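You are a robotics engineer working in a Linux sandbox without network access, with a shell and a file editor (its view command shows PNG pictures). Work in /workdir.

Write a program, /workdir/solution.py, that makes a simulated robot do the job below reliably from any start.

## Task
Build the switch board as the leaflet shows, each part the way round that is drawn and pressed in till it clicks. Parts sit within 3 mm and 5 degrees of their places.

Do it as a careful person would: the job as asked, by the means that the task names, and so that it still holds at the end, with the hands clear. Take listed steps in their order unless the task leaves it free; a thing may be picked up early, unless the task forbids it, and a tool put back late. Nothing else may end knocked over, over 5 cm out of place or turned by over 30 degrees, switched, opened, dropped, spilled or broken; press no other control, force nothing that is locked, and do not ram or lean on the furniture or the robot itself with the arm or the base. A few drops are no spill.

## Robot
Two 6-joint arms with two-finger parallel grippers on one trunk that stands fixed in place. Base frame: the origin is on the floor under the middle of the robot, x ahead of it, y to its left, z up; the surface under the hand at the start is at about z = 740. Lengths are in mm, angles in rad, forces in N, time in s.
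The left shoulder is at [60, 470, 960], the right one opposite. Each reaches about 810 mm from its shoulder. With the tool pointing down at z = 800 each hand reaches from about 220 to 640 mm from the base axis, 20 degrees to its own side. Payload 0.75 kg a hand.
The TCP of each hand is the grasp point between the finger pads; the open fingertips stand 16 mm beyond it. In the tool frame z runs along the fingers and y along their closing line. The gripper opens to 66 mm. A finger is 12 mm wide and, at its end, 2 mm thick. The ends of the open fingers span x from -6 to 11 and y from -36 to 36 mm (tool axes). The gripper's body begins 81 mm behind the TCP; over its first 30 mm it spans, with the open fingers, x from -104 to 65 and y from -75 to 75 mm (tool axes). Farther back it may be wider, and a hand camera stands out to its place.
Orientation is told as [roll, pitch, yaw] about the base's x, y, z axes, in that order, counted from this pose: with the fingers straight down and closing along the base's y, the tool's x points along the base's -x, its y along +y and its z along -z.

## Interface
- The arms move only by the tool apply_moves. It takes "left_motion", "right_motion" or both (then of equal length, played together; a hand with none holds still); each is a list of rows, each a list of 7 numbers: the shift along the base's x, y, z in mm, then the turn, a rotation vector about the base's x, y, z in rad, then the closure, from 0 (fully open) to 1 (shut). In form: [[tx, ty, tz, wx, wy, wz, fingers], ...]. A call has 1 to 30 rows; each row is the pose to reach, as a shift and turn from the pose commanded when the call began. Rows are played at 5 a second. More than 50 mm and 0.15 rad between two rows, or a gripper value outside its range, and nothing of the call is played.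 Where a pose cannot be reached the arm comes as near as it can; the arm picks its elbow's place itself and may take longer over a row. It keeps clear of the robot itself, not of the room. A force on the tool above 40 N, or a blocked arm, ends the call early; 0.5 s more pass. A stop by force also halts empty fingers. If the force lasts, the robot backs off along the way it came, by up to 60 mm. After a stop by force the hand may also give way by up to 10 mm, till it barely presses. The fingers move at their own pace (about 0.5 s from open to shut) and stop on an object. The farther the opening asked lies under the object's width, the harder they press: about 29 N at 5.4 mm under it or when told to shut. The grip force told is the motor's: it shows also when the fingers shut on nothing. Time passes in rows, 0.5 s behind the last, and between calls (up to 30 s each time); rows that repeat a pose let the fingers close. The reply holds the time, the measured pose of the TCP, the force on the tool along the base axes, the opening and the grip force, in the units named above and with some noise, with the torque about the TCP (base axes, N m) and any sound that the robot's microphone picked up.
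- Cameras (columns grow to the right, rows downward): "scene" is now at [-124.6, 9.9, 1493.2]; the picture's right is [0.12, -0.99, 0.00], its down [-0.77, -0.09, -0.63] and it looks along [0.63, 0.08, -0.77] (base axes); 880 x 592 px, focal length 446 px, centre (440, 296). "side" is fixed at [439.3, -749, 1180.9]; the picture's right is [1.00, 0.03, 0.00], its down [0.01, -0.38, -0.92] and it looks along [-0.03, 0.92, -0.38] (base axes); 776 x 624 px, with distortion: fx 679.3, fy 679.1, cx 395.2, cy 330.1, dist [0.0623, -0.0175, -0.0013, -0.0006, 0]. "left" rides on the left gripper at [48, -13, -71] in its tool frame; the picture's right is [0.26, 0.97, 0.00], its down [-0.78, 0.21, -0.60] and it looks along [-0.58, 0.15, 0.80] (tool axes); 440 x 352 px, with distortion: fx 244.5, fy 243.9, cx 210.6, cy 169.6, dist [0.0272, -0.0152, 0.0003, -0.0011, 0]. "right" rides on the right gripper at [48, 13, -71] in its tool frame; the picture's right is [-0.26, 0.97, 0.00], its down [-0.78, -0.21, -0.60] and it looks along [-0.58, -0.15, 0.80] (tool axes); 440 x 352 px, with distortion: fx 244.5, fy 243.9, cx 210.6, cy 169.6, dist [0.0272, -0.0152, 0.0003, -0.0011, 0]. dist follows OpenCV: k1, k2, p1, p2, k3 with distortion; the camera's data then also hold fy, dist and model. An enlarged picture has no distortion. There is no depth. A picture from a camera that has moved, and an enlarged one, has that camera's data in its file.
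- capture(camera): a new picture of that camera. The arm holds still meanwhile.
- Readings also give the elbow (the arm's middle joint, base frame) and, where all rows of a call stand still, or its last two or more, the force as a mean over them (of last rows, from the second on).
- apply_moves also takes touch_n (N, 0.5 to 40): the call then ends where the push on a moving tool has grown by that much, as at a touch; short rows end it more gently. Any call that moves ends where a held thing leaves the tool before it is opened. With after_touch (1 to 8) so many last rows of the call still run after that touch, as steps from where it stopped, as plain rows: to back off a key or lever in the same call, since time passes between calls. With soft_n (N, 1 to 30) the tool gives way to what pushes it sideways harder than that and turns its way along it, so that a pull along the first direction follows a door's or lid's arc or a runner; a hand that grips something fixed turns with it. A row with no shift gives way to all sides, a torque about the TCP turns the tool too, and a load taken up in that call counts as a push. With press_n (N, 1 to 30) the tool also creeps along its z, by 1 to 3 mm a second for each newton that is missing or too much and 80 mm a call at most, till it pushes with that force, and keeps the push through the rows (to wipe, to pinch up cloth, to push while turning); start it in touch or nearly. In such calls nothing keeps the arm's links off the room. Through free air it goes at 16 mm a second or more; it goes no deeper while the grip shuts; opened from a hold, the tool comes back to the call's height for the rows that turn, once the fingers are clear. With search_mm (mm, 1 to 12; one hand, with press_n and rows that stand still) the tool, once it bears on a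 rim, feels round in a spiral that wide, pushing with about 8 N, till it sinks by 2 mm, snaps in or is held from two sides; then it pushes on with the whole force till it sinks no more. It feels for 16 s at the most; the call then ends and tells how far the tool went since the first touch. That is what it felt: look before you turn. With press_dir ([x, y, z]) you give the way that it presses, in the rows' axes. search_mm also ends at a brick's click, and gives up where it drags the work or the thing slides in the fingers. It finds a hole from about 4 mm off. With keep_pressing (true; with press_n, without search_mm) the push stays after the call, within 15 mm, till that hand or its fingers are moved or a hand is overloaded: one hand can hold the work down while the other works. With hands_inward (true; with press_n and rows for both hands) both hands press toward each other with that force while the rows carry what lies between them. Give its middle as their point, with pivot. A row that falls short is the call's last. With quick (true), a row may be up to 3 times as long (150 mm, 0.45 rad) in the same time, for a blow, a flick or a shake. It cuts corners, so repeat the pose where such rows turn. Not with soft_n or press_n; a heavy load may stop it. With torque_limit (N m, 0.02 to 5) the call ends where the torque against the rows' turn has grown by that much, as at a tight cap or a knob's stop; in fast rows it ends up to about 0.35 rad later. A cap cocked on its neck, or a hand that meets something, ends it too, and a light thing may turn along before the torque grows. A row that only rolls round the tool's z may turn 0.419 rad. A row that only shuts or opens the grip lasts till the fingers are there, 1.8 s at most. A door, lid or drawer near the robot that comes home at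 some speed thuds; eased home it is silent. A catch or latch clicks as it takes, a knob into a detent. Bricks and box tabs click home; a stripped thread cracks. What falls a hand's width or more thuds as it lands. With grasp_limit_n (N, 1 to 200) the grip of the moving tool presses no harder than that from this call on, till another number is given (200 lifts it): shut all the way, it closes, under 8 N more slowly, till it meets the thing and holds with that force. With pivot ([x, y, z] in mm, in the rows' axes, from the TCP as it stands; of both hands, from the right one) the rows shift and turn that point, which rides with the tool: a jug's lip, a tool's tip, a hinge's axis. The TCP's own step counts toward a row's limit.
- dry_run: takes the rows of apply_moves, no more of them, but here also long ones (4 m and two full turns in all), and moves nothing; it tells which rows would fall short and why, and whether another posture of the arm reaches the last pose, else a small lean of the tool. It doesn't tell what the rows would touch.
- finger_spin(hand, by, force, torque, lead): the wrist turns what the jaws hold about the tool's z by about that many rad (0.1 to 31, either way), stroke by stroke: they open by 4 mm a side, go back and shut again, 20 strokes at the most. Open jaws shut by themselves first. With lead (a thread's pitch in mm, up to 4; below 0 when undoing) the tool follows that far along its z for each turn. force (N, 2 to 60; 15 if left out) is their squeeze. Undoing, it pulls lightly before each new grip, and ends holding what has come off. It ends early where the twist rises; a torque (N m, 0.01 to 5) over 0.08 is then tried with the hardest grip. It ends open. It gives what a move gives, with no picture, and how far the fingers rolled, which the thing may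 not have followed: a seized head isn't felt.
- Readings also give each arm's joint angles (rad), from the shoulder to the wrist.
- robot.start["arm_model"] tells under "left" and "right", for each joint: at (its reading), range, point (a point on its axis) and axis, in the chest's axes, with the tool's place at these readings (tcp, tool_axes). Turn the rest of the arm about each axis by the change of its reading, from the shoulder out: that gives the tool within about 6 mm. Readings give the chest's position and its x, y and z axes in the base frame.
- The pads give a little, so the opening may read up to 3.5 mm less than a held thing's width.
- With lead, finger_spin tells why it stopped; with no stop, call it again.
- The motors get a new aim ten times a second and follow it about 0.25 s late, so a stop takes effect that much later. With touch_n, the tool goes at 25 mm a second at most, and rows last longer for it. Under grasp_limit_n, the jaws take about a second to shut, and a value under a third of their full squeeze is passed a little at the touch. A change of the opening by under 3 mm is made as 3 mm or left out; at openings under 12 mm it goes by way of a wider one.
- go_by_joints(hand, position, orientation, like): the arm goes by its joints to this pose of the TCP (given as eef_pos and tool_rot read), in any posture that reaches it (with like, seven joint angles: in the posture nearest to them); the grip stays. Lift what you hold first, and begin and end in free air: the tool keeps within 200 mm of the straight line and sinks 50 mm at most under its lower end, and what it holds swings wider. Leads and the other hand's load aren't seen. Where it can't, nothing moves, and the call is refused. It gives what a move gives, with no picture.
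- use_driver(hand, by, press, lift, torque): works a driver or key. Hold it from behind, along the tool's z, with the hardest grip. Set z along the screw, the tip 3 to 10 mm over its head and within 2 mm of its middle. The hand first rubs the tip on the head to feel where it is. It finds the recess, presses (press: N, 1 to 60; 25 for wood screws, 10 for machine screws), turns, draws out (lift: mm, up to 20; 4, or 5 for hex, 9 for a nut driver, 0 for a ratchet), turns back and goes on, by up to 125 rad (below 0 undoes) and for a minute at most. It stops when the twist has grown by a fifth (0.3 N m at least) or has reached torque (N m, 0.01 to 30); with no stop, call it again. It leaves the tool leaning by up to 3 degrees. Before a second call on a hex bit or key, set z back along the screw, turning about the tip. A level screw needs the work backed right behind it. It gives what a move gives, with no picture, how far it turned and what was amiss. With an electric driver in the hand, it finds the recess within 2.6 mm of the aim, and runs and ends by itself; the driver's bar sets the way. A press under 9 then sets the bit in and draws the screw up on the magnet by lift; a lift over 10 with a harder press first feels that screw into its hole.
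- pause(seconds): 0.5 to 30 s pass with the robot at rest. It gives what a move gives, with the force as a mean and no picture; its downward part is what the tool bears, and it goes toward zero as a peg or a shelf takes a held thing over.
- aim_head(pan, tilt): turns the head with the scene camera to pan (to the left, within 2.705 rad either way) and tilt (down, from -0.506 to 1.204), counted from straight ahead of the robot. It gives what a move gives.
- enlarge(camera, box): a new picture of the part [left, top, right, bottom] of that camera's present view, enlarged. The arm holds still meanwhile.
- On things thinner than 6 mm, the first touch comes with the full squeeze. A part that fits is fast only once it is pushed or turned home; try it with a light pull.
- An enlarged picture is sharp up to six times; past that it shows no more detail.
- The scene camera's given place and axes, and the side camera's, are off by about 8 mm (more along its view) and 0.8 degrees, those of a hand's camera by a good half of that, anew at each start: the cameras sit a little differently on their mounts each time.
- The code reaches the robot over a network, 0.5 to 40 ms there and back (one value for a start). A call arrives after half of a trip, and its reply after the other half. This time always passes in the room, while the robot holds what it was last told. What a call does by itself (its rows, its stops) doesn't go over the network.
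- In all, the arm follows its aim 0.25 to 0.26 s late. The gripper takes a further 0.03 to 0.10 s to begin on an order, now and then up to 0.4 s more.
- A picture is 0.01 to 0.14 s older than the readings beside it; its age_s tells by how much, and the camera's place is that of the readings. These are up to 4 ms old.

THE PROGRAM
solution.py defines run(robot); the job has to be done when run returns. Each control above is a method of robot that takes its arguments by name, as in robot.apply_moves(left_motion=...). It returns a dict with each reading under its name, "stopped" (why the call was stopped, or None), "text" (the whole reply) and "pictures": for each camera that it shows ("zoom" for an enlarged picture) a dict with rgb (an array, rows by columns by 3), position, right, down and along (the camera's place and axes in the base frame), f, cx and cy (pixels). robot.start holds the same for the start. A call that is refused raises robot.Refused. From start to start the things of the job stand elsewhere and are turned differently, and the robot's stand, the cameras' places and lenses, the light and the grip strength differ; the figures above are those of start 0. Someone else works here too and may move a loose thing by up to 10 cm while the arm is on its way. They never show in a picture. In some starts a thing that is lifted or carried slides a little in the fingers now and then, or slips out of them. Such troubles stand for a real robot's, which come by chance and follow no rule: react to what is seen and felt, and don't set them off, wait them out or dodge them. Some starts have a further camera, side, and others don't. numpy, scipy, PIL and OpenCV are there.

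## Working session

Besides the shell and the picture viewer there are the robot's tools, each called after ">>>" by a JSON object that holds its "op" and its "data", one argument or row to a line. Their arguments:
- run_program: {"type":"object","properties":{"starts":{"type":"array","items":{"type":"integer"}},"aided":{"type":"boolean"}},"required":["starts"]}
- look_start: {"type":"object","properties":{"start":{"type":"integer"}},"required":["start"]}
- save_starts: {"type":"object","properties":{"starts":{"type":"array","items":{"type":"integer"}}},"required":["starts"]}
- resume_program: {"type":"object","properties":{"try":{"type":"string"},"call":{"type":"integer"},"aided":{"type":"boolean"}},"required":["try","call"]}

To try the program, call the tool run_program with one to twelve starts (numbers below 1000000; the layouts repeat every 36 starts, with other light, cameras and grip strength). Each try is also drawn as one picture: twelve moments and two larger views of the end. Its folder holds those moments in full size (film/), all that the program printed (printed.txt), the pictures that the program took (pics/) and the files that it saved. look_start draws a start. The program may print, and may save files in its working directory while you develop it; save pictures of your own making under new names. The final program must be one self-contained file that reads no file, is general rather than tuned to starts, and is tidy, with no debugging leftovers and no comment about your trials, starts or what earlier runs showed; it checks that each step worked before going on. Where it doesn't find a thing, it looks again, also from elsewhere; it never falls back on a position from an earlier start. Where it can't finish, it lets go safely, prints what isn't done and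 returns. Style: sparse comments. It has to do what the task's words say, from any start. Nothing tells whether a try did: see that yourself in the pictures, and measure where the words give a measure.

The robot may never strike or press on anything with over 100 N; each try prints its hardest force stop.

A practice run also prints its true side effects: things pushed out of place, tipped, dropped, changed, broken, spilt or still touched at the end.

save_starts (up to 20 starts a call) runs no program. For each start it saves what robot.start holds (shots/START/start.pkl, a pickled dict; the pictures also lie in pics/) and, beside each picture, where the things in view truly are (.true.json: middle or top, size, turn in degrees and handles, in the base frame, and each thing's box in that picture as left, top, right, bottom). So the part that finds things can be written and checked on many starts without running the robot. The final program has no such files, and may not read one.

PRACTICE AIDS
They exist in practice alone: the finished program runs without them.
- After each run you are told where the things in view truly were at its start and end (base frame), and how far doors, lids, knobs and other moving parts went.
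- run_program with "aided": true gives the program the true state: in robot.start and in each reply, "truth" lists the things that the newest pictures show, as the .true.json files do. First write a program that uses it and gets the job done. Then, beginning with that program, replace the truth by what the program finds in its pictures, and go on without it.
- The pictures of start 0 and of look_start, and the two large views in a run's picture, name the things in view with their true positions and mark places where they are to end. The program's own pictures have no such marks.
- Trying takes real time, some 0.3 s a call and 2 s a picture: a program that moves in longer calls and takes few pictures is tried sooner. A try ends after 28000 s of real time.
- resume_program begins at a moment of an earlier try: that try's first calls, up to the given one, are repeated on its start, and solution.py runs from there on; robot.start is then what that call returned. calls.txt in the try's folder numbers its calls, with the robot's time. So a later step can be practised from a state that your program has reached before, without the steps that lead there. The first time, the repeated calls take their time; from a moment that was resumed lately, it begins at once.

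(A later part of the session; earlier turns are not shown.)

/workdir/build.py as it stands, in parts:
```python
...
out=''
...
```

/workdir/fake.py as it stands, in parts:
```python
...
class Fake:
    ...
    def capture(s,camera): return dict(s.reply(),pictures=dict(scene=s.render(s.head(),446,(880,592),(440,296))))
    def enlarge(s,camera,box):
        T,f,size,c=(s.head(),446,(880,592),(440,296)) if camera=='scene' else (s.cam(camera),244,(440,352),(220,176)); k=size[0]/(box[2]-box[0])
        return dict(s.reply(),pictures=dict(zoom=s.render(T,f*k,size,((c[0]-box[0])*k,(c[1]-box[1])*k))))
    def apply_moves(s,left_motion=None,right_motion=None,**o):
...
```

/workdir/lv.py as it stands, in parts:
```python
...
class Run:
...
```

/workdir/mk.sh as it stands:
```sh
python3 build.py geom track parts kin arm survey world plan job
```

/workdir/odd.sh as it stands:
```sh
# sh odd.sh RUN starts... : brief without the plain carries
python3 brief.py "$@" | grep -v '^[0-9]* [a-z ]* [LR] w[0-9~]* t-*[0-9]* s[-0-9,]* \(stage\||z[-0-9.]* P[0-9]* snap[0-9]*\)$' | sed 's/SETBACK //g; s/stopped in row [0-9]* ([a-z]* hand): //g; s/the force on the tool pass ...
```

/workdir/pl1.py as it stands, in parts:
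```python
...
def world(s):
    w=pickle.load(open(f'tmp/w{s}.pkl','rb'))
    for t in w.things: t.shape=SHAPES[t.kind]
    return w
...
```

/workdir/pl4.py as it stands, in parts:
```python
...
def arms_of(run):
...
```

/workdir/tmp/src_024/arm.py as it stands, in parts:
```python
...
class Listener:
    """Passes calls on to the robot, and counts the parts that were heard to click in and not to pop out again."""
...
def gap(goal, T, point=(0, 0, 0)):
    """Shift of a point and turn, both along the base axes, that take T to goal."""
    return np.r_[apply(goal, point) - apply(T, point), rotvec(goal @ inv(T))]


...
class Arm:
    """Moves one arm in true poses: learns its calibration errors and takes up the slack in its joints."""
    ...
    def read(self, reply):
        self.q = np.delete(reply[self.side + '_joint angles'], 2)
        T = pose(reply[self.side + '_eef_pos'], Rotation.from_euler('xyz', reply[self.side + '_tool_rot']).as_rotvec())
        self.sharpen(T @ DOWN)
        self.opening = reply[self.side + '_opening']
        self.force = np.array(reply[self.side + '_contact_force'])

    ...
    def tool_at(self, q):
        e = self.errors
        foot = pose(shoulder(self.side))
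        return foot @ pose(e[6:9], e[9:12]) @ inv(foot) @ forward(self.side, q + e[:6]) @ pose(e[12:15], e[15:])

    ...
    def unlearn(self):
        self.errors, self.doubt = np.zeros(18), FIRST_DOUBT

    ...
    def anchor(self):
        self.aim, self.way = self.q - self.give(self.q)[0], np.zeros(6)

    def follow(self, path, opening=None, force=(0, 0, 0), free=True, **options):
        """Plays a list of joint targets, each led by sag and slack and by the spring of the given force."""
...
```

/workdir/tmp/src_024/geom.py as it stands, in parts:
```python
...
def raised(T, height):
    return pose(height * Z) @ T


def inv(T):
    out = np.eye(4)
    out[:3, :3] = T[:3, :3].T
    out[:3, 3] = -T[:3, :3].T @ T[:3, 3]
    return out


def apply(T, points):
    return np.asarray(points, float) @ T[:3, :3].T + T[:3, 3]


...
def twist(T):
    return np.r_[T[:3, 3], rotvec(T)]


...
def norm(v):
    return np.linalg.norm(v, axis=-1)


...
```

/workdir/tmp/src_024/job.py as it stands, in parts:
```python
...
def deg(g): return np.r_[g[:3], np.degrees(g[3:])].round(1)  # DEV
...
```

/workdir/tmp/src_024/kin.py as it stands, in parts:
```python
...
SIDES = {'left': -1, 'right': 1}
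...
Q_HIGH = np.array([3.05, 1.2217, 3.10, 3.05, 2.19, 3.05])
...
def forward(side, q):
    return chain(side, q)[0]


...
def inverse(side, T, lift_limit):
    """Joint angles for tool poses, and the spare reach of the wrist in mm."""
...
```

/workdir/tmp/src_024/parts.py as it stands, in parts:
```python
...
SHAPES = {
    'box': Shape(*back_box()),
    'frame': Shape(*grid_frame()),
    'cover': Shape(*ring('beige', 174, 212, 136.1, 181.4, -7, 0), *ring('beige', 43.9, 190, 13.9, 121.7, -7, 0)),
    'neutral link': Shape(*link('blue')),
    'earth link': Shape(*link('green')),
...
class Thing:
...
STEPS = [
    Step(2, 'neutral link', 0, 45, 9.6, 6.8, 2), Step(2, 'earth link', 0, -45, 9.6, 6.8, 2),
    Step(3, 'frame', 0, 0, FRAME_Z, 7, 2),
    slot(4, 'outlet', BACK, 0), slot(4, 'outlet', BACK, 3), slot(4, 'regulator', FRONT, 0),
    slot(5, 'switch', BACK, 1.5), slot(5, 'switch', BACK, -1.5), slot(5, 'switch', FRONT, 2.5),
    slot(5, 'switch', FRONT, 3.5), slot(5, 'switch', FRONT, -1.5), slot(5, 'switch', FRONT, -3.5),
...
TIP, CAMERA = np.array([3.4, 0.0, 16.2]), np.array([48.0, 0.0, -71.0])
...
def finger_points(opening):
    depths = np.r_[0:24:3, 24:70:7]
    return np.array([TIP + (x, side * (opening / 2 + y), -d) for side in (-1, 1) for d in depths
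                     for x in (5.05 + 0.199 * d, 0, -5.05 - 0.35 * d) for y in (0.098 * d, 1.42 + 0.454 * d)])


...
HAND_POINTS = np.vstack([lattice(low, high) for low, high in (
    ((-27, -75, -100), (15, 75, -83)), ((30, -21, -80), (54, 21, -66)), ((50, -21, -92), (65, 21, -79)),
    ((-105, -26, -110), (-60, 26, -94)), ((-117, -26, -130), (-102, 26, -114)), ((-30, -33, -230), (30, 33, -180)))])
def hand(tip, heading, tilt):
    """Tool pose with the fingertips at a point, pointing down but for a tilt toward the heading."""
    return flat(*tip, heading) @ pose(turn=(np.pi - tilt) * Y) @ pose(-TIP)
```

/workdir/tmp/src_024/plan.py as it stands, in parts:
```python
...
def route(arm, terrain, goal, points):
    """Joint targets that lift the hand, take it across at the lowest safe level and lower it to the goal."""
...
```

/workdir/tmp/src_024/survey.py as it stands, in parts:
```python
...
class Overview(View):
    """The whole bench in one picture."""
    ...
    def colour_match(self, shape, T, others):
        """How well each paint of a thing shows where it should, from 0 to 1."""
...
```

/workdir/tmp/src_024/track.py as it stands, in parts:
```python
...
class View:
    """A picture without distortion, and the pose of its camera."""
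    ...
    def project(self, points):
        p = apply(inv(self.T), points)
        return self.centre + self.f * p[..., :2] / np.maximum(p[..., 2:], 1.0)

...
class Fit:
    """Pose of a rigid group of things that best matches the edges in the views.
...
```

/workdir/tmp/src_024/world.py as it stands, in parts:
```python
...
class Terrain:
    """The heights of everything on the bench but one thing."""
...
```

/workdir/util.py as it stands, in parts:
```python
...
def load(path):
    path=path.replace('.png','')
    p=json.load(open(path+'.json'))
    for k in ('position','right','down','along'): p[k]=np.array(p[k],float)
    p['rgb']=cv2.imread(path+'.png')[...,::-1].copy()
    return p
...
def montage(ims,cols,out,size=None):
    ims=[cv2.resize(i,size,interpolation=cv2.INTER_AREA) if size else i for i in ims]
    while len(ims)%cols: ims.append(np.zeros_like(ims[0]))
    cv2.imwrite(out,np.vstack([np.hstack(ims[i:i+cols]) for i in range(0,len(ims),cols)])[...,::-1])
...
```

```bash
cd /workdir; export OMP_NUM_THREADS=1 OPENBLAS_NUM_THREADS=1; W=300 sh odd.sh 024 102 81 51 52 53 54 55 56
```

```text
== 51
603 switch L w22 t15 s112,199 |z16.2 |z7.3 P0 snap12
809 switch L w22 t30 s49,146 !the switch is not where it was
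1365 cover L w19 t-15 s59,44 |z9.5 P0 snap21 !not done: [] 0
== 52
873 switch R w22 t30 s83,39 (held 0.45 [3.0,-0.0,3.5,0.1,1.4,-0.1]) |z17.4 |z7.2 P30 snap15
962 fuse base L w44 t48 s105,34 |z16.5 |z12.1 P40 P40 snap18
1459 cover R w19 t-30 s177,34 |z9. P15 snap24 !not done: [] 0
== 53
604 switch L w22 t30 s239,42 (held 0.29 [-0.5,0.0,0.0,-0.0,0.0,-0.0]) |z9.3 P30 P30 snap15
1057 neon L w22 t48 s117,36 |z16.4 |z11.1 P30 snap15
1221 bell push R w22 t0 s180,105 stage !the bell push is not where it was
1466 cover R w19 t-40 s179,50 |z12.6 |z13.6 (held 0.71 [-1.0,0.1,0.4,-0.0,-2.7,-0.1]) |z12.7 |z13.4 |z11.2 |z14.5 |z6.5 P15 snap21 !not done: [] 0
== 54
544 switch L w22 t30 s99,81 (held 0.29 [-0.6,-0.2,0.3,0.1,0.1,0.0]) |z9.5 P30 snap15
1312 bell push L w22 t30 s64,153 !the bell push is not where it was
1588 cover R w19 t-48 s130,30 |z12.1 P15 snap27 !not done: [] 0
== 55
1269 knob R w30 t48 s205,23 |z1.6 !a pose was out of reach !survey: missing ['knob'] box [502. 145.] !around left 380 420 missing ['knob'] !around left 300 200 missing ['knob'] !around left 460 180 missing ['knob'] !around left 580 220 missing ['knob'] !around left 560 420 missing ['knob'] !around r
1417 knob R w30 t90 s22,111 stage !lies [695.8 -304.2 755.2 -83.7 -83.4 59.6] !the knob is not where it was !survey: missing ['knob'] box [502. 145.] !around left 380 420 missing ['knob'] !around left 300 200 missing ['knob'] !around left 460 180 missing ['knob'] !around left 580 220 missing ['knob'
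1531 knob R w30 t-90 s18,107 stage !lies [695.7 -304.4 755.4 -83.1 -83.9 59.2] !the knob is not where it was !survey: missing ['knob'] box [502. 145.] !around left 380 420 missing ['knob'] !around left 300 200 missing ['knob'] !around left 460 180 missing ['knob'] !around left 580 220 missing ['knob
1810 knob R w30 t90 s20,106 stage !lies [681.4 -305.6 754.3 54.1 55.3 77.4] !the knob is not where it was !survey: missing ['knob'] box [502. 145.] !around left 380 420 missing ['knob'] !around left 300 200 missing ['knob'] !around left 460 180 missing ['knob'] !around left 580 220 missing ['knob'] 
1925 knob R w30 t90 s23,106 stage !lies [679.2 -305.2 755.7 52.8 56. 75.8] !the knob is not where it was !survey: missing ['knob'] box [502. 145.] !around left 380 420 missing ['knob'] !around left 300 200 missing ['knob'] !around left 460 180 missing ['knob'] !around left 580 220 missing ['knob'] !
2188 knob R w30 t-55 s103,27 !lies [224. -185.8 757.3 79.4 73.7 69.2] !the knob is not where it was !survey: missing ['knob'] box [502. 145.] !around left 380 420 missing ['knob'] !around left 300 200 missing ['knob'] !around left 460 180 missing ['knob'] !around left 580 220 missing ['knob'] !aroun
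2300 knob R w30 t-55 s89,27 !lies [694.7 -304.5 755.5 -83.6 -83.8 59.8] !the knob is not where it was !survey: missing ['knob'] box [502. 145.] !around left 380 420 missing ['knob'] !around left 300 200 missing ['knob'] !around left 460 180 missing ['knob'] !around left 580 220 missing ['knob'] !aro
2465 knob R w30 t90 s21,106 stage !lies [681.4 -304.6 754.8 54.1 55.2 77.8] !the knob is not where it was !survey: missing ['knob'] box [502. 145.] !around left 380 420 missing ['knob'] !around left 300 200 missing ['knob'] !around left 460 180 missing ['knob'] !around left 580 220 missing ['knob'] 
2673 knob R w30 t-55 s137,27 !lies [224.1 -184.8 756.9 79.6 73.4 69.1] !the knob is not where it was !survey: missing ['knob'] box [502. 145.] !around left 380 420 missing ['knob'] !around left 300 200 missing ['knob'] !around left 460 180 missing ['knob'] !around left 580 220 missing ['knob'] !arou
2829 knob R w30 t90 s23,106 stage !lies [679.1 -305. 755.2 53.1 55.7 76.4] !the knob is not where it was !survey: missing ['knob'] box [502. 145.] !around left 380 420 missing ['knob'] !around left 300 200 missing ['knob'] !around left 460 180 missing ['knob'] !around left 580 220 missing ['knob'] !
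2929 knob R w30 t-55 s106,26 !lies [223.8 -184.2 757.7 80.6 72.7 70.2] !the knob is not where it was !survey: missing ['knob'] box [502. 145.] !around left 380 420 missing ['knob'] !around left 300 200 missing ['knob'] !around left 460 180 missing ['knob'] !around left 580 220 missing ['knob'] !arou
3204 knob R w30 t90 s22,106 stage !lies [680.5 -304.8 754.8 54.4 55. 78.1] !the knob is not where it was !survey: missing ['knob'] box [502. 145.] !around left 380 420 missing ['knob'] !around left 300 200 missing ['knob'] !around left 460 180 missing ['knob'] !around left 580 220 missing ['knob'] !
3322 knob R w30 t90 s22,106 stage !lies [680.6 -304.9 754.9 53.9 55.4 77.6] !the knob is not where it was !survey: missing ['knob'] box [502. 145.] !around left 380 420 missing ['knob'] !around left 300 200 missing ['knob'] !around left 460 180 missing ['knob'] !around left 580 220 missing ['knob'] 
3606 knob R w30 t-55 s86,27 !lies [694.3 -305.3 754.8 -86.1 -82. 61.4] !the knob is not where it was !not done: ['knob','cover'] 0
== 56
226 earth link R w14 t40 s44,20 (held 0.23 [0.3,-0.6,-0.5,0.1,0.3,-0.3]) |z5.1 |z6.4 |z8.5 |z2.8 P30 snap15
792 switch R w22 t-44 s212,27 |z16.8 |z18.3 (held 0.75 [2.0,-0.1,-1.8,-0.1,4.5,-0.1]) |z15.5 |z16.6 |z17. |z12.6 P40 snap15
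1045 switch L w44 t30 s132,61 |z16.1 |z13.6 P30 snap15
1269 fuse base R w22 t48 s266,39 |z16.8 |z17.6 |z12.1 P48 snap18
1521 bell push R w44 t-40 s131,27 |z8.5 P40 P40 snap12
1796 cover R w19 t-40 s146,81 (held 0.78 [-0.9,0.1,0.5,-0.4,-3.4,0.1]) |z7.4 P40 P55 P30 !the cover does not click
1934 cover R w19 t-40 s76,81 !lies [551.9 -3.3 811.5 -4.2 0. 0.4] !the fingers missed the cover
1960 cover R w15 t-15 s54,66 !lies [553.4 -2.6 811.5 -4.2 0.1 0.5] pop (held 0.76 [-0.8,0.2,1.5,-4.5,-11.8,-0.6]) (held 0.55 [-0.2,0.0,-0.3,-0.5,2.8,-0.5]) |z14.4 |z13.6 |z14.9 |z14.8 |z17.7 |z13.5 P30 snap27 !MEND frame P40 !MEND cover P30 !MEND regulator !MEND outlet P44 !MEND switch P44 !MEND swi
== 81
78 neutral link L w50 t30 s28,154 (held 0.48 [0.8,0.0,2.1,-0.1,7.5,-0.0]) |z3. P0 snap21
855 switch R w44 t-44 s64,49 |z16. |z11. P40 snap15
1104 aerial outlet L w44 t15 s35,81 !the aerial outlet is not where it was
1457 cover R w19 t-30 s179,36 |z12.4 |z11.4 P15 snap24 !not done: [] 0
== 102
1202 fuse base L w22~ t48 s57,-5 (held 0.63 [-1.6,0.1,1.2,4.4,-0.1,0.6]) !the fuse base has shifted too far in the fingers
1305 fuse base L w22~ t-48 s70,-3 !the fuse base has shifted too far in the fingers
1484 neon L w22~ t-48 s88,-20 (held 0.68 [0.8,-0.2,0.3,-2.7,-0.5,0.3]) (held 0.74 [0.9,-0.3,0.1,-3.1,-0.4,0.4]) |z17.9 (held 0.68 [0.3,0.1,-0.1,-1.7,3.1,-0.5]) |z20. !the neon has shifted too far in the fingers
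1901 fuse carrier L w14~ t55 s178,0 |z7.2 pop |z4.1 P55 snap,snap12
2106 cover R w19 t-48 s90,24 |z11.9 P40 snap24 !not done: [] 0
```

View /workdir/runs/024_start55/film.png

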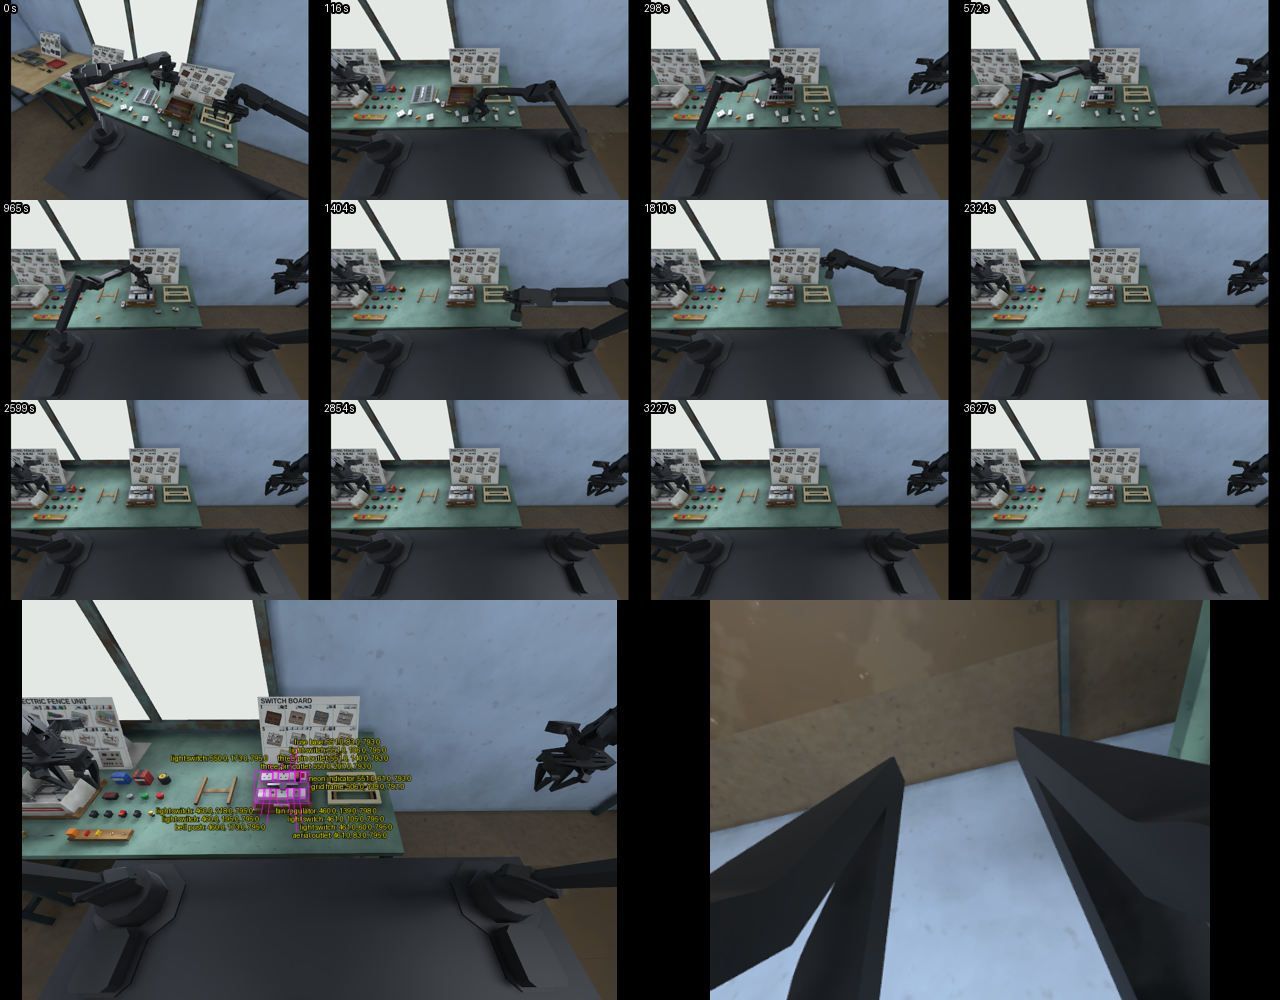

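```bash
cd /workdir && export OMP_NUM_THREADS=1 OPENBLAS_NUM_THREADS=1; awk '/STEP knob/,/survey: missing/' runs/024_start55/printed.txt | grep -v sink | cut -c1-400 | head -30; cat lv.py | head -60
```

```text
STEP knob [-45.   0.]
CARRY knob right cost 0.74 w 30 tilt 48 tip 0 [-3.  0.  7.] spare 205,23 FINAL t 1269.7
locate right 0.72 340 12 [0.1 0.7 1.4] [-0.1 -0.  -0.6]
 fit knob 0.59 [ 0.  -0.2 -0.3  0.1  0.2  6.9]
 at grip [ 0.  -0.2 -0.7  0.5 -0.5  0.4]
 opening 28.1 of 29.5
locate right 0.62 781 11 [-0.6  0.4 -0.6] [-0.2  0.  -0.4]
  held 0.89 [-0.1  0.1 -1.6  0.5 -0.2 -0.5] open 28.1
  board 0.61 977 [0.1 0.3 0.2 0.  0.1 0.3]
  push 2.5 [-0.3 -0.8  2.2]
  push 4.5 [-1.3 -1.2  0.2]
  held 0.59 [-0.7  0.  -1.4  0.3 -2.4 -0.3] open 28.1
  there (0, 0) [ 0.5  0.1  1.6 -0.5  2.4 -0.1] low 1.5 True
  let go 10.0
time_s: 1318.9
left_eef_pos: [290.2, 587.4, 1053.7]
left_tool_rot: [-0.049, 0.007, -0.001]
left_contact_force: [2.2, 0.9, 0.0]
left_mean force: [2.86, 1.46, -0.03]
left_torque: [-0.03, 0.0, -0.01]
left_opening: 0.0
left_grip_force: 26.2
left_joint angles: [-0.503, -0.312, 0.0, 1.918, 0.04, 1.566, -0 [ 1.   1.1  0.8 -0.4  0.5  0.5] insert
SETBACK a pose was out of reach
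  found []
survey: missing ['knob'] box [502. 145.]
from bundle import *
from job import *
import glob,time
np.set_printoptions(precision=1)
class Run:
    def __init__(s,name):
        s.L=pickle.load(open(f'runs/{name}/log.pkl','rb')); files=sorted(glob.glob(f'runs/{name}/pics/*_zoom.png'),key=lambda f:int(f.split('/')[-1].split('_')[0]))
        s.looks=[e for e in s.L if 'pic' in e]
        if len(files)!=len(s.looks): print('pics',len(files),'looks',len(s.looks))
        for k,(e,f) in enumerate(zip(s.looks,files)): e['file']=f
        for k,e in enumerate(s.looks): e['k']=k
        for e in s.L:
            if 'pic' in e: last=e; e['notes']={}
            elif 'note' in e: last['notes'][e['note']]=e
    def view(s,k):
        e=s.looks[k]; p=e['pic']
        v=View(dict(p,rgb=cv2.imdecode(p['rgb'],1)) if isinstance(p,dict) else load(e['file']))
        if 'T' in e: v.T=e['T']; mask(v,fingers(e['tool'],e['opening']),2)
        return v
    def fix(s,k):
        """view in the axes that its notes use"""
        e=s.looks[k]; v=s.view(k); tool=e.get('after',e['tool']); v.T=tool@inv(e['tool'])@v.T; return v,tool
    def overlay(s,k,scale=2,crop=None):
        e=s.looks[k]; v,tool=s.fix(k); n=e['notes']; F=fingers(tool,e['opening']); im=None; held=[]
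        for key in ('held','refit'):
            if key in n: held=[(SHAPES[n[key]['kind']],n[key]['T'])]; world=[(SHAPES[a],T) for a,T,f in n[key]['things'] if T is not n[key]['prior']]; im=draw(v,held,F+world,scale)
        if 'board' in n: b=n['board']; im=draw(v,placed(b['T']@inv(b['prior']),[(SHAPES[a],T) for a,T,f in b['things'] if f]),F+held,scale,(0,255,255),im)
        if im is None: im=cv2.resize(v.rgb.astype(np.uint8),None,fx=scale,fy=scale)
        im=cv2.resize(im,(int(440*scale),int(352*scale))); cv2.putText(im,str(k),(5,25),0,.8,(255,255,0),2); return im
    def find(s,kind,note='board'): return [e['k'] for e in s.looks if note in e['notes'] and any(n.get('kind')==kind for n in e['notes'].values())]
```

```bash
cd /workdir && export OMP_NUM_THREADS=1 OPENBLAS_NUM_THREADS=1; cat > an61.py <<'E'
from lv import *
R=Run('024_start55'); ims=[]
ks=[e['k'] for e in R.looks if 'world' in e['notes'] or 'around' in e['notes']]
for k in ks[1:12]:
    e=R.looks[k]; n=e['notes'].get('world') or e['notes']['around']; m=8 if 'world' in e['notes'] else 4
    tiles=[load(R.looks[j]['file']) for j in range(k-m+1,k+1)]
    v=Overview(tiles,n['correction'] if m==8 else n['tool']@n['mount']@inv(View(tiles[0]).told))
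    others=[(SHAPES[a],T) for a,T,f in n['things'] if a!='knob']; seat=n['things'][0][1]@STEPS[17].place
    T=raised(seat,2); fit=Fit([v],[(SHAPES['knob'],np.eye(4))],T,(3,3,2,.05,.05,.05),others,None,(8,4,2),3)
    if not v.rgb[tuple(np.int32(v.project(T[:3,3])[::-1]))].any(): continue
    print(k,m,round(fit.score,2),fit.count,round(v.colour_match(SHAPES['knob'],fit.T,others),2),deg(twist(inv(T)@fit.T)),v.rgb[tuple(np.int32(v.project(apply(fit.T,(3,5,14)))[::-1]))],v.light[tuple(np.int32(v.project(T[:3,3])[::-1]/4))])
    c=np.int32(v.project(T[:3,3])); ims.append(cv2.resize(np.uint8(v.rgb[c[1]-80:c[1]+60,c[0]-70:c[0]+70]),None,fx=2,fy=2))
montage(ims[:8],4,'tmp/m.png')
E
python3 an61.py
```

```text
136 8 0.13 94 0.11 [-3.   1.9 -1.2 -0.7  2.2  0.6] [174.9 183.8 186.9] [0.9 0.8 1. ]
140 4 0.03 88 0.15 [ 1.   1.4 -0.8  0.3  0.8 -0.2] [164. 168. 173.] [1.1 0.9 1.2]
144 4 0.05 115 0.28 [ 1.1  0.6  0.2 -1.   1.7 -0. ] [71. 75. 80.] [0.9 0.8 1. ]
148 4 0.06 98 0.18 [-3.7 -0.6  0.3 -3.1 -2.  -0.4] [163. 166. 170.] [0.8 0.8 0.9]
152 4 0.09 137 0.2 [ 0.5  4.  -0.8  0.4 -1.2  0.3] [199. 202. 208.] [0.9 0.9 1. ]
156 4 0.01 94 0.58 [ 0.2 -0.3  0.1  0.1  0.1  0. ] [77. 80. 89.] [1.2 1.2 1.3]
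168 4 0.02 87 0.18 [ 1.   1.1  0.8 -0.6  1.2  0.1] [0. 0. 0.] [1.  1.  1.1]
181 8 0.12 94 0.11 [-3.   1.9 -1.2 -0.7  2.2  0.6] [174.9 182.8 186.9] [0.9 0.8 1. ]
```

View /workdir/tmp/m.png

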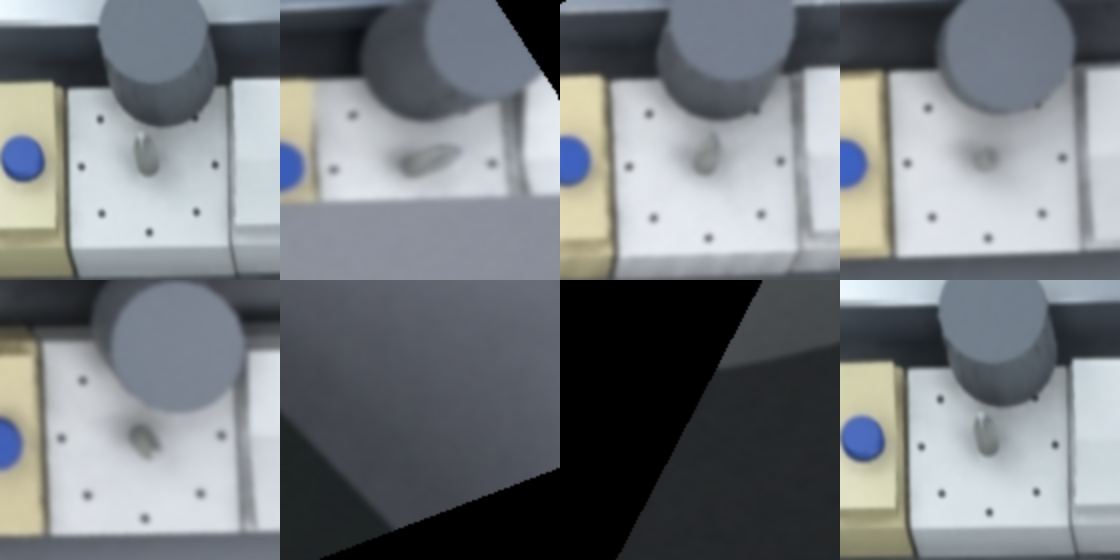

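```bash
cd /workdir && export OMP_NUM_THREADS=1 OPENBLAS_NUM_THREADS=1; cat > an62.py <<'E'
from lv import *
np.set_printoptions(precision=3,suppress=True,linewidth=200)
R=Run('024_start55'); L=R.L
i=max(i for i,e in enumerate(L) if e.get('note')=='held' and e['kind']=='knob')
for e in L[i-4:i+4]:
    if 'goal' in e: print(e['tag'],'start',e['start'],'\n  goal',e['goal'],'\n  aim',e['aim'],'\n  q',e['q'],deg(twist(e['tool']))[:3])
    elif 'q' in e: print('  q',e['q'],e['tool'][:3,3], inverse('right',forward('right',e['q']),Q_HIGH[1])[1])
E
python3 an62.py; grep -n ' 131[0-9]\.\| 132[0-3]\.' runs/024_start55/calls.txt | cut -c1-300; grep -c 'a pose was out of reach' runs/02[1-4]*/printed.txt | grep -v ':0'
```

```text
  q [ 1.042  1.056  0.815 -0.403  0.473  0.532] [453.335 140.144 830.796] 22.675530077493704
  q [ 1.042  1.055  0.816 -0.403  0.472  0.531] [453.331 140.016 830.706] 22.765484248245684
insert start [ 1.042  1.055  0.816 -0.403  0.472  0.531] 
  goal [ 1.042  1.057  0.815 -0.403  0.471  0.532] 
  aim [ 1.039  1.057  0.824 -0.4    0.487  0.529] 
  q [ 1.042  1.053  0.827 -0.401  0.462  0.528] [452.4 139.6 829.1]
  q [ 1.041  1.054  0.824 -0.4    0.462  0.527] [452.799 139.754 828.845] 23.242260654901088
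survey start [ 1.042  1.052  0.827 -0.401  0.465  0.527] 
  goal [-0.559 -0.335  1.966  0.016  1.501 -0.586] 
  aim [-0.561 -0.355  1.966  0.018  1.505 -0.589] 
  q [-0.586 -0.311  2.036  0.011  1.409 -0.613] [ 282.2 -608.7 1019. ]
931:931 1310.6 s apply_moves
932:932 1311.5 s apply_moves
933:933 1312.5 s apply_moves
934:934 1313.6 s apply_moves
935:935 1314.5 s apply_moves
936:936 1315.4 s apply_moves
937:937 1317.0 s apply_moves
938:938 1317.0 s enlarge
939:939 1318.9 s apply_moves
runs/022_start40/printed.txt:1
runs/024_start55/printed.txt:1
```

```bash
cd /workdir && grep -B16 -A3 'a pose was out of reach' runs/022_start40/printed.txt | cut -c1-200; grep -rh 'out of reach' runs/0*/printed.txt | grep -v 'SETBACK\|^the place' | cut -c1-330 | sort | uniq -c | sort -rn | head -8; ls runs/024_start55; sed -n 936,945p runs/024_start55/calls.txt
```

```text
locate right 0.54 738 10 [-0.4 -0.1  0.3] [-0.1  0.1  0.1]
 fit fuse carrier 0.73 [ 1.6  0.1 -0.5  0.   0.   0. ]
 at grip [-0.1  0.1  0.1 -0.2 -0.3 -0.1]
 opening 12.7 of 14.0
locate right 0.56 409 10 [ 0.7  0.4 -0.2] [-0.2  0.1 -0.3]
  held 0.54 [ 3.4 -0.1  2.1 -0.2 17.5 -0. ] open 12.7
SETBACK the fuse carrier has shifted too far in the fingers
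time_s: 1800.5
left_eef_pos: [270.5, 611.1, 1051.7]
left_tool_rot: [0.07, 0.017, -0.036]
left_contact_force: [0.4, -0.1, 0.5]
left_torque: [-0.02, 0.03, -0.02]
left_opening: 23.8
left_grip_force: 0.1
left_joint angles: [-0.536, -0.365, 0.0, 1.97, -0.07, 1.513, -0.571]
left_elbow: [15.9, 444.0, 1261. [ 1.4  0.9  1.5 -1.5  1.2  2.4] set
a pose was out of reach
  let go 10.0
  found [('fuse carrier', np.float64(0.36), [450.0, 4.0, 750.0], 0)]
survey: missing [] box [560. -17.]
      1 a pose was out of reach
calls.txt
film
film.png
log.pkl
pics
printed.txt
solution.py
936 1315.4 s apply_moves
937 1317.0 s apply_moves
938 1317.0 s enlarge
939 1318.9 s apply_moves
940 1325.6 s apply_moves
941 1327.7 s apply_moves
942 1328.7 s aim_head
943 1328.7 s capture
944 1328.8 s enlarge
945 1328.8 s enlarge
```

```bash
cd /workdir && cat > solution.py <<'E'
def run(robot):
    print(robot.start['text'][-500:])
    c = 1 - 39.5 / 66
    for rows in ([[0, 0, 0, 0, 0, 0, c]] * 2, [[0, 0, 0, 0, 0, 0, c]] * 2):
        r = robot.apply_moves(right_motion=rows)
        print([l for l in r['text'].splitlines() if not l.startswith(('left', 'chest', 'head'))], r['stopped'])
    robot.capture(camera='right')
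E
```

```text
(no output)
```

>>> {"op": "resume_program", "data": {
  "try": "024_start55",
  "call": 938
}}

```text
start 55: the program ran to its end; ended at 1320 s after 3 calls; force stops 0; side effects: none; picture: runs/025_start55/film.png
truly, at the start (base frame, mm): neutral link middle [504.0, -15.0, 751.0], turned -175.0 degrees; earth link middle [357.0, 229.0, 751.0], turned -108.0 degrees; grid frame middle [540.0, 470.0, 758.0], turned 8.0 degrees; three-pin outlet middle [337.0, 567.0, 754.0], turned 41.0 degrees; three-pin outlet middle [285.0, 98.0, 754.0], turned 96.0 degrees; fan regulator middle [306.0, 348.0, 759.0], turned -163.0 degrees; light switch middle [345.0, 505.0, 756.0], turned 100.0 degrees; light switch middle [297.0, -121.0, 756.0], turned 94.0 degrees; light switch middle [452.0, 326.0, 756.0], turned 129.0 degrees; light switch middle [293.0, -27.0, 756.0], turned 107.0 degrees; light switch middle [332.0, 159.0, 756.0], turned -67.0 degrees; light switch middle [336.0, -238.0, 756.0], turned -156.0 degrees; fuse base middle [357.0, 71.0, 754.0], turned -94.0 degrees; neon indicator middle [418.0, 277.0, 754.0], turned -91.0 degrees; bell push middle [371.0, -122.0, 756.0], turned 160.0 degrees; aerial outlet middle [351.0, 6.0, 757.0], turned 0.0 degrees
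truly, at the end (base frame, mm): neutral link middle [505.0, 185.0, 761.0], turned 90.0 degrees; earth link middle [505.0, 95.0, 761.0], turned 90.0 degrees; grid frame middle [505.0, 140.0, 797.0], turned -89.0 degrees; three-pin outlet middle [549.0, 207.0, 793.0], turned -90.0 degrees; three-pin outlet middle [550.0, 140.0, 793.0], turned -89.0 degrees; fan regulator middle [459.0, 139.0, 798.0], turned 91.0 degrees; light switch middle [459.0, 218.0, 795.0], turned 91.0 degrees; light switch middle [460.0, 105.0, 795.0], turned 91.0 degrees; light switch middle [549.0, 174.0, 795.0], turned -89.0 degrees; light switch middle [550.0, 106.0, 795.0], turned 91.0 degrees; light switch middle [459.0, 195.0, 795.0], turned 91.0 degrees; light switch middle [460.0, 60.0, 795.0], turned 91.0 degrees; fuse base middle [550.0, 84.0, 793.0], turned -89.0 degrees; neon indicator middle [550.0, 61.0, 793.0], turned -89.0 degrees; bell push middle [459.0, 173.0, 795.0], turned 91.0 degrees; aerial outlet middle [460.0, 83.0, 795.0], turned -90.0 degrees
2.14 times; it has an f, cx and cy of its own
['time_s: 1318.8', 'right_eef_pos: [454.2, 134.9, 833.3]', 'right_tool_rot: [0.007, -0.845, 0.796]', 'right_contact_force: [1.8, 1.4, -1.1]', 'right_mean force: [1.62, 1.84, -0.6]', 'right_torque: [0.29, -0.03, 0.12]', 'right_opening: 38.9', 'right_grip_force: 0.0', 'right_joint angles: [1.042, 1.052, 0.0, 0.827, -0.401, 0.464, 0.527]', 'right_elbow: [205.9, -220.0, 1056.9]', "right hand out of reach, approached as far as the arm can: row 1 (row 1: the arm can't take that pose from this posture; short by 0.0 mm and 0.052 rad)", "right joints allow a turn about the tool's z of: [2.443, -3.491]"] None
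['time_s: 1319.7', 'right_eef_pos: [454.2, 134.9, 833.3]', 'right_tool_rot: [0.007, -0.845, 0.796]', 'right_contact_force: [1.3, 2.1, -0.1]', 'right_mean force: [1.52, 1.62, -0.83]', 'right_torque: [0.26, -0.04, 0.07]', 'right_opening: 38.9', 'right_grip_force: 0.1', 'right_joint angles: [1.042, 1.052, 0.0, 0.827, -0.401, 0.464, 0.527]', 'right_elbow: [205.9, -220.0, 1056.9]', "right joints allow a turn about the tool's z of: [2.443, -3.491]"] None
```

```bash
cd /workdir; export OMP_NUM_THREADS=1 OPENBLAS_NUM_THREADS=1; sh mk.sh; wc -l solution.py; cat > an63.py <<'E'
from lv import *
np.set_printoptions(precision=3,suppress=True,linewidth=200)
L=pickle.load(open('runs/024_start55/log.pkl','rb'))
i0=max(i for i,e in enumerate(L) if e.get('note')=='held' and e['kind']=='knob')
for i,e in enumerate(L[:i0+120]):
    if 'goal' in e and e['side']=='right' and (abs(e['tool'][1,3]+600)<20 or i0<i<i0+60):
        print(i-i0,e['tag'],e['q']-e['goal'],deg(gap(forward('right',e['q']),forward('right',e['goal']))))
E
python3 an63.py | tail -n 14; ls runs/025_start55 runs/025_start55/pics | head -20
```

```text
1971 solution.py
-954 survey [-0.003  0.011 -0.002 -0.    -0.001 -0.006] [ 0.9 -1.4 -2.3  0.2  0.4  0.2]
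-907 pick [ 0.007  0.003 -0.015 -0.005  0.01   0.008] [ 1.7 -0.2  3.7 -0.3  0.  -0. ]
-287 pick [ 0.01   0.008 -0.022 -0.008  0.026  0.011] [ 0.6  0.7  4.4 -0.   0.8 -0.1]
1 survey [-0.027  0.024  0.071 -0.005 -0.092 -0.026] [ -1.3  -8.8 -27.2  -0.2   0.3  -0.1]
42 around [-0.021  0.009  0.037 -0.013 -0.055  0.008] [ -0.2  -4.2 -12.    0.2  -0.2   0.1]
48 around [-0.002  0.003  0.019  0.001 -0.009  0.004] [-1.3 -3.4 -6.6 -0.6  0.4 -0. ]
54 around [ 0.001 -0.004  0.012  0.002 -0.012  0.002] [-1.7  0.1 -2.2  0.3  0.1  0.3]
69 survey [-0.004 -0.002  0.014  0.008 -0.016 -0.006] [ 0.2  0.5 -3.7  0.3 -0.4  0.1]
runs/025_start55:
calls.txt
film
film.png
pics
printed.txt
solution.py

runs/025_start55/pics:
993_zoom.json
993_zoom.png
996_right.json
996_right.png
```

```bash
cd /workdir && export OMP_NUM_THREADS=1 OPENBLAS_NUM_THREADS=1; cat > an64.py <<'E'
from pl4 import *
from job import deg
np.set_printoptions(precision=3,suppress=True,linewidth=200)
L=pickle.load(open('runs/024_start55/log.pkl','rb'))
i0=max(i for i,e in enumerate(L) if e.get('note')=='held' and e['kind']=='knob')
arms,boxT=arms_of('024_start55'); a=arms[1]; a.q=L[i0+1]['start']; a.opening=38.9
w=world(19); w.things=[Thing(k,T) for k,T,f in L[i0]['things']]+[Thing('knob',L[i0]['T'])]
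path=route(a,Terrain(w),hand((280,-600,1030),0,0),np.vstack([finger_points(38.9),finger_points(0),HAND_POINTS]))
for q in [a.q]+path[:6]: print(q,apply(a.tool_at(q),TIP).round(1))
print(len(path))
open('src/x10.py','w').write(f'''
def run(robot):
    np.set_printoptions(precision=3, suppress=True, linewidth=200)
    rb = Listener(robot)
    r = robot.apply_moves(right_motion=[[0, 0, 0, 0, 0, 0, 1 - 39.5 / 66]] * 2)
    print([l for l in r['text'].splitlines() if 'reach' in l])
    arm = Arm.__new__(Arm); arm.robot, arm.side = rb, 'right'; arm.unlearn(); arm.read(r); arm.anchor(); arm.closure = 1 - 39.5 / 66
    call = rb.call
    def loud(control, **k):
        print(np.array(k['right_motion'])[:4]); r = call(control, **k)
        print([l for l in r['text'].splitlines() if not l.startswith(('left', 'chest', 'head'))], forward('right', arm.aim)[:3, 3]); return r
    rb.call = loud
    arm.follow(np.array({np.round(path,5).tolist()}))
    robot.enlarge(camera='scene', box=[300, 180, 560, 355])
''')
E
python3 an64.py && python3 build.py geom track parts kin arm x10
```

```text
[ 1.042  1.052  0.827 -0.401  0.465  0.527] [457.7 146.2 816.4]
[ 1.042  1.024  0.825 -0.378  0.492  0.502] [457.7 146.2 833.2]
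[ 1.042  0.998  0.818 -0.356  0.522  0.477] [457.7 146.2 850. ]
[ 1.042  0.998  0.818 -0.356  0.522  0.477] [457.7 146.2 850. ]
[ 1.042  0.998  0.818 -0.356  0.522  0.477] [457.7 146.2 850. ]
[ 0.978  0.944  0.865 -0.341  0.561  0.434] [490.9 110.2 862.3]
[ 0.915  0.891  0.912 -0.326  0.599  0.392] [520.3  71.8 874.4]
30
```

>>> {"op": "resume_program", "data": {
  "try": "024_start55",
  "call": 938
}}

```text
start 55: the program ran to its end; ended at 1327 s after 4 calls; force stops 0; side effects: none; picture: runs/026_start55/film.png
truly, at the start (base frame, mm): neutral link middle [504.0, -15.0, 751.0], turned -175.0 degrees; earth link middle [357.0, 229.0, 751.0], turned -108.0 degrees; grid frame middle [540.0, 470.0, 758.0], turned 8.0 degrees; three-pin outlet middle [337.0, 567.0, 754.0], turned 41.0 degrees; three-pin outlet middle [285.0, 98.0, 754.0], turned 96.0 degrees; fan regulator middle [306.0, 348.0, 759.0], turned -163.0 degrees; light switch middle [345.0, 505.0, 756.0], turned 100.0 degrees; light switch middle [297.0, -121.0, 756.0], turned 94.0 degrees; light switch middle [452.0, 326.0, 756.0], turned 129.0 degrees; light switch middle [293.0, -27.0, 756.0], turned 107.0 degrees; light switch middle [332.0, 159.0, 756.0], turned -67.0 degrees; light switch middle [336.0, -238.0, 756.0], turned -156.0 degrees; fuse base middle [357.0, 71.0, 754.0], turned -94.0 degrees; neon indicator middle [418.0, 277.0, 754.0], turned -91.0 degrees; bell push middle [371.0, -122.0, 756.0], turned 160.0 degrees; aerial outlet middle [351.0, 6.0, 757.0], turned 0.0 degrees
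truly, at the end (base frame, mm): grid frame middle [506.0, 139.0, 797.0], turned -90.0 degrees; three-pin outlet middle [550.0, 207.0, 793.0], turned -90.0 degrees; three-pin outlet middle [551.0, 140.0, 793.0], turned -90.0 degrees; fan regulator middle [460.0, 139.0, 798.0], turned 90.0 degrees; light switch middle [460.0, 218.0, 795.0], turned 91.0 degrees; light switch middle [461.0, 105.0, 795.0], turned 90.0 degrees; light switch middle [550.0, 173.0, 795.0], turned -90.0 degrees; light switch middle [551.0, 106.0, 795.0], turned 90.0 degrees; light switch middle [460.0, 195.0, 795.0], turned 90.0 degrees; light switch middle [461.0, 60.0, 795.0], turned 90.0 degrees; fuse base middle [551.0, 83.0, 793.0], turned -90.0 degrees; neon indicator middle [551.0, 61.0, 793.0], turned -90.0 degrees; bell push middle [460.0, 173.0, 795.0], turned 91.0 degrees; aerial outlet middle [461.0, 83.0, 795.0], turned -90.0 degrees; regulator knob middle [471.0, 138.0, 820.0], turned 117.0 degrees; fuse carrier middle [551.0, 83.0, 810.0], turned 90.0 degrees
["right hand out of reach, approached as far as the arm can: row 1 (row 1: the arm can't take that pose from this posture; short by 0.0 mm and 0.052 rad)"]
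[[ 0.405  0.792 29.669  0.014 -0.008 -0.     0.402]
 [-0.248 -0.036 46.388  0.014 -0.008  0.001  0.402]
 [-0.248 -0.036 46.388  0.014 -0.008  0.001  0.402]
 [-0.248 -0.036 46.388  0.014 -0.008  0.001  0.402]]
['time_s: 1325.4', 'right_eef_pos: [415.5, -571.7, 1003.5]', 'right_tool_rot: [-0.107, -0.138, 0.152]', 'right_contact_force: [12.5, -2.9, 0.8]', 'right_torque: [-0.15, -0.27, 0.04]', 'right_opening: 38.9', 'right_grip_force: 0.1', 'right_joint angles: [-0.255, -0.056, 0.0, 1.836, -0.047, 1.192, -0.387]', 'right_elbow: [101.0, -481.1, 1262.9]', "right joints allow a turn about the tool's z of: [3.316, -2.618]"] [ 414.643 -563.468 1043.654]
[[ -27.215  -13.042    1.536    0.017    0.031   -0.025    0.402]
 [ -54.618  -22.949    2.487    0.036    0.06    -0.049    0.402]
 [ -81.876  -29.789    2.857    0.059    0.087   -0.072    0.402]
 [-108.672  -33.657    2.649    0.084    0.112   -0.094    0.402]]
['time_s: 1327.3', 'right_eef_pos: [281.1, -608.8, 1011.9]', 'right_tool_rot: [0.014, -0.019, 0.025]', 'right_contact_force: [11.4, -5.7, 2.4]', 'right_mean force: [9.84, -5.27, 1.73]', 'right_torque: [-0.25, -0.21, 0.0]', 'right_opening: 38.9', 'right_grip_force: 0.1', 'right_joint angles: [-0.578, -0.314, 0.0, 2.059, 0.021, 1.388, -0.606]', 'right_elbow: [30.0, -450.1, 1264.0]', "right joints allow a turn about the tool's z of: [3.665, -2.443]"] [ 279.94  -598.158 1045.521]
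```

```bash
cd /workdir && export OMP_NUM_THREADS=1 OPENBLAS_NUM_THREADS=1; sh mk.sh; cat > an65.py <<'E'
from lv import *
np.set_printoptions(precision=0,suppress=True,linewidth=200)
allerr=[]
for f in sorted(glob.glob('runs/02[1-4]_start*/log.pkl')):
    L=pickle.load(open(f,'rb')); out=''
    for side in SIDES:
        E=[e for e in L if e.get('side')==side and 'q' in e]; last=None
        for i,e in enumerate(E):
            if 'goal' in e and e['free'] and i:
                err=gap(forward(side,e['q']),forward(side,e['goal']))[:3]
                jump=norm(gap(forward(side,e['start']),forward(side,E[i-1]['q']))[:3])
                allerr.append(norm(err))
                if jump>6 or (norm(err)>14 and (last is None or i-last>6)): out+=f" {e['tag']} j{jump:.0f} {err};"; last=i
    if out: print(f.split('/')[1][2:],out[:330])
print(np.percentile(allerr,[50,90,99]))
E
python3 an65.py; grep -h 'stopped in row' runs/02[1-4]*/printed.txt | sed 's/row [0-9]* ([a-z]* hand)//; s/[0-9.]\+/N/g' | cut -c1-260 | sort | uniq -c
```

```text
1_start46  pick j1 [ -4.   3. -13.]; insert j0 [ -3.  -1. -20.]; set j9 [ -1.  -0. -16.]; insert j0 [ -3.  -3. -19.]; insert j0 [ -2.  -2. -14.]; insert j0 [ -4.  -2. -17.]; insert j2 [ -2.  -3. -17.]; press j0 [ -2.  -2. -15.]; insert j0 [ -2.  -3. -15.]; insert j0 [ -2.  -2. -14.]; insert j0 [ -1.  -2. -14.]; insert j0 [ 1. -0. 15.]; in
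1_start49  insert j0 [ -3.   1. -15.]; press j0 [ -3.   1. -15.]; press j0 [ -2.   3. -17.]; insert j3 [ -2.  -3. -14.];
1_start50  press j0 [ -3.   2. -16.]; insert j0 [ -3.   2. -16.];
1_start60  press j0 [ -1.   3. -14.]; press j0 [ -3.   1. -14.];
2_start39  insert j108 [-1.  2. -6.];
2_start40  pick j21 [-2.  1. -5.]; set j267 [ -1.  -2. -13.]; press j0 [ -4.  -5. -17.];
2_start43  set j78 [ -2.   2. -10.];
3_start66  insert j0 [ -3.   3. -15.]; insert j0 [ -4.   2. -16.]; pick j0 [ -5.   1. -13.]; insert j0 [ -2.   3. -15.]; insert j0 [ -0.   1. -14.]; insert j0 [ 3. -1. 15.]; insert j0 [ -1.   3. -14.]; insert j8 [ -1.   2. -11.]; pick j1 [ -3.   3. -14.]; press j0 [ -3.   1. -14.]; insert j82 [-0.  0. -7.]; insert j1 [ -3.   0. -14.]; pre
3_start67  insert j1 [ -2.   3. -14.]; insert j0 [ -2.   2. -15.]; press j0 [ -2.   1. -14.]; insert j82 [-2.  0. -5.]; insert j1 [ -2.   4. -17.]; insert j0 [ -2.   3. -15.]; insert j0 [ -2.   2. -18.]; insert j0 [ -2.   3. -15.]; insert j0 [ -2.   2. -15.]; set j0 [-0.  0. 15.]; insert j0 [ -0.   4. -14.]; pick j0 [ -3.   2. -15.];
3_start68  press j0 [ -2.  -1. -14.]; insert j2 [ -3.  -1. -14.];
3_start70  pick j1 [ -4.  -1. -14.]; insert j2 [ -3.   2. -15.]; pick j1 [ -5.   1. -14.]; press j0 [ 2.  1. 14.]; insert j6 [-2. -1. -9.];
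3_start82  set j142 [-0.  1. -9.]; insert j95 [-1.  2. -5.]; insert j0 [ -1.   4. -14.]; insert j0 [ -2.  -2. -17.]; insert j0 [ -3.  -3. -19.]; insert j4 [ -3.  -1. -17.]; press j0 [ -2.  -0. -14.]; insert j4 [ -1.  -3. -14.]; insert j3 [ -2.  -3. -18.]; press j0 [ -2.  -2. -15.]; insert j0 [ -2.  -3. -15.]; press j0 [ -3.  -2. -15.]; in
3_start85  insert j133 [-1.  1. -8.]; insert j1 [ -3.   2. -15.]; press j0 [ -4.   2. -14.]; insert j1 [ -2.   2. -14.]; press j0 [ -3.   3. -13.]; press j0 [ -2.   4. -14.]; insert j0 [ -2.  -5. -15.];
3_start86  insert j0 [ -1.   2. -15.]; insert j1 [ -2.   2. -14.]; press j0 [ -0.   3. -14.]; insert j0 [ -3.   3. -20.]; insert j2 [ -1.   1. -16.]; insert j6 [-3. -1. -8.]; insert j0 [ -3.   3. -13.]; press j0 [ -4.   2. -14.]; set j21 [ -5.  -5. -21.]; set j6 [ -2.  -3. -10.];
3_start96  insert j1 [ -3.   3. -14.]; press j0 [ -4.  -1. -14.]; press j0 [ -3.  -0. -15.]; insert j0 [ -6.   4. -14.];
4_start102  pick j1 [ -5.   2. -13.]; press j0 [ -4.   2. -16.]; pick j1 [ -3.   3. -14.]; pick j1 [ -3.   2. -14.]; insert j1 [ -2.   2. -16.]; insert j1 [ -2.   2. -16.];
4_start52  press j0 [ -4.   2. -14.]; insert j1 [  0.   4. -14.]; press j0 [ -3.   4. -14.]; pick j0 [ -3.   5. -13.];
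4_start53  insert j2 [ -2.  -3. -14.];
4_start55  survey j1 [ -1.  -9. -27.];
4_start56  insert j0 [ -3.  -3. -14.]; press j0 [ -1.  -3. -16.]; press j0 [ -3.  -6. -15.]; press j0 [ -4.  -3. -16.];
4_start81  insert j1 [ -2.  -2. -14.]; insert j0 [ -3.  -2. -14.];
[ 4. 10. 14.]
      2 SETBACK stopped in : the force on the tool passed its limit at N N (the readings are from after the stop); the commanded pose is now the measured one
      7 SETBACK stopped in : the held thing left the tool; the commanded pose is now the measured one
     11 STOP stopped in : the force on the tool passed its limit at N N (the readings are from after the stop); the commanded pose is now the measured one
      1 stopped in : the force on the tool passed its limit at N N (the readings are from after the stop); the commanded pose is now the measured one
      1 stopped in : the held thing left the tool; the commanded pose is now the measured one
```

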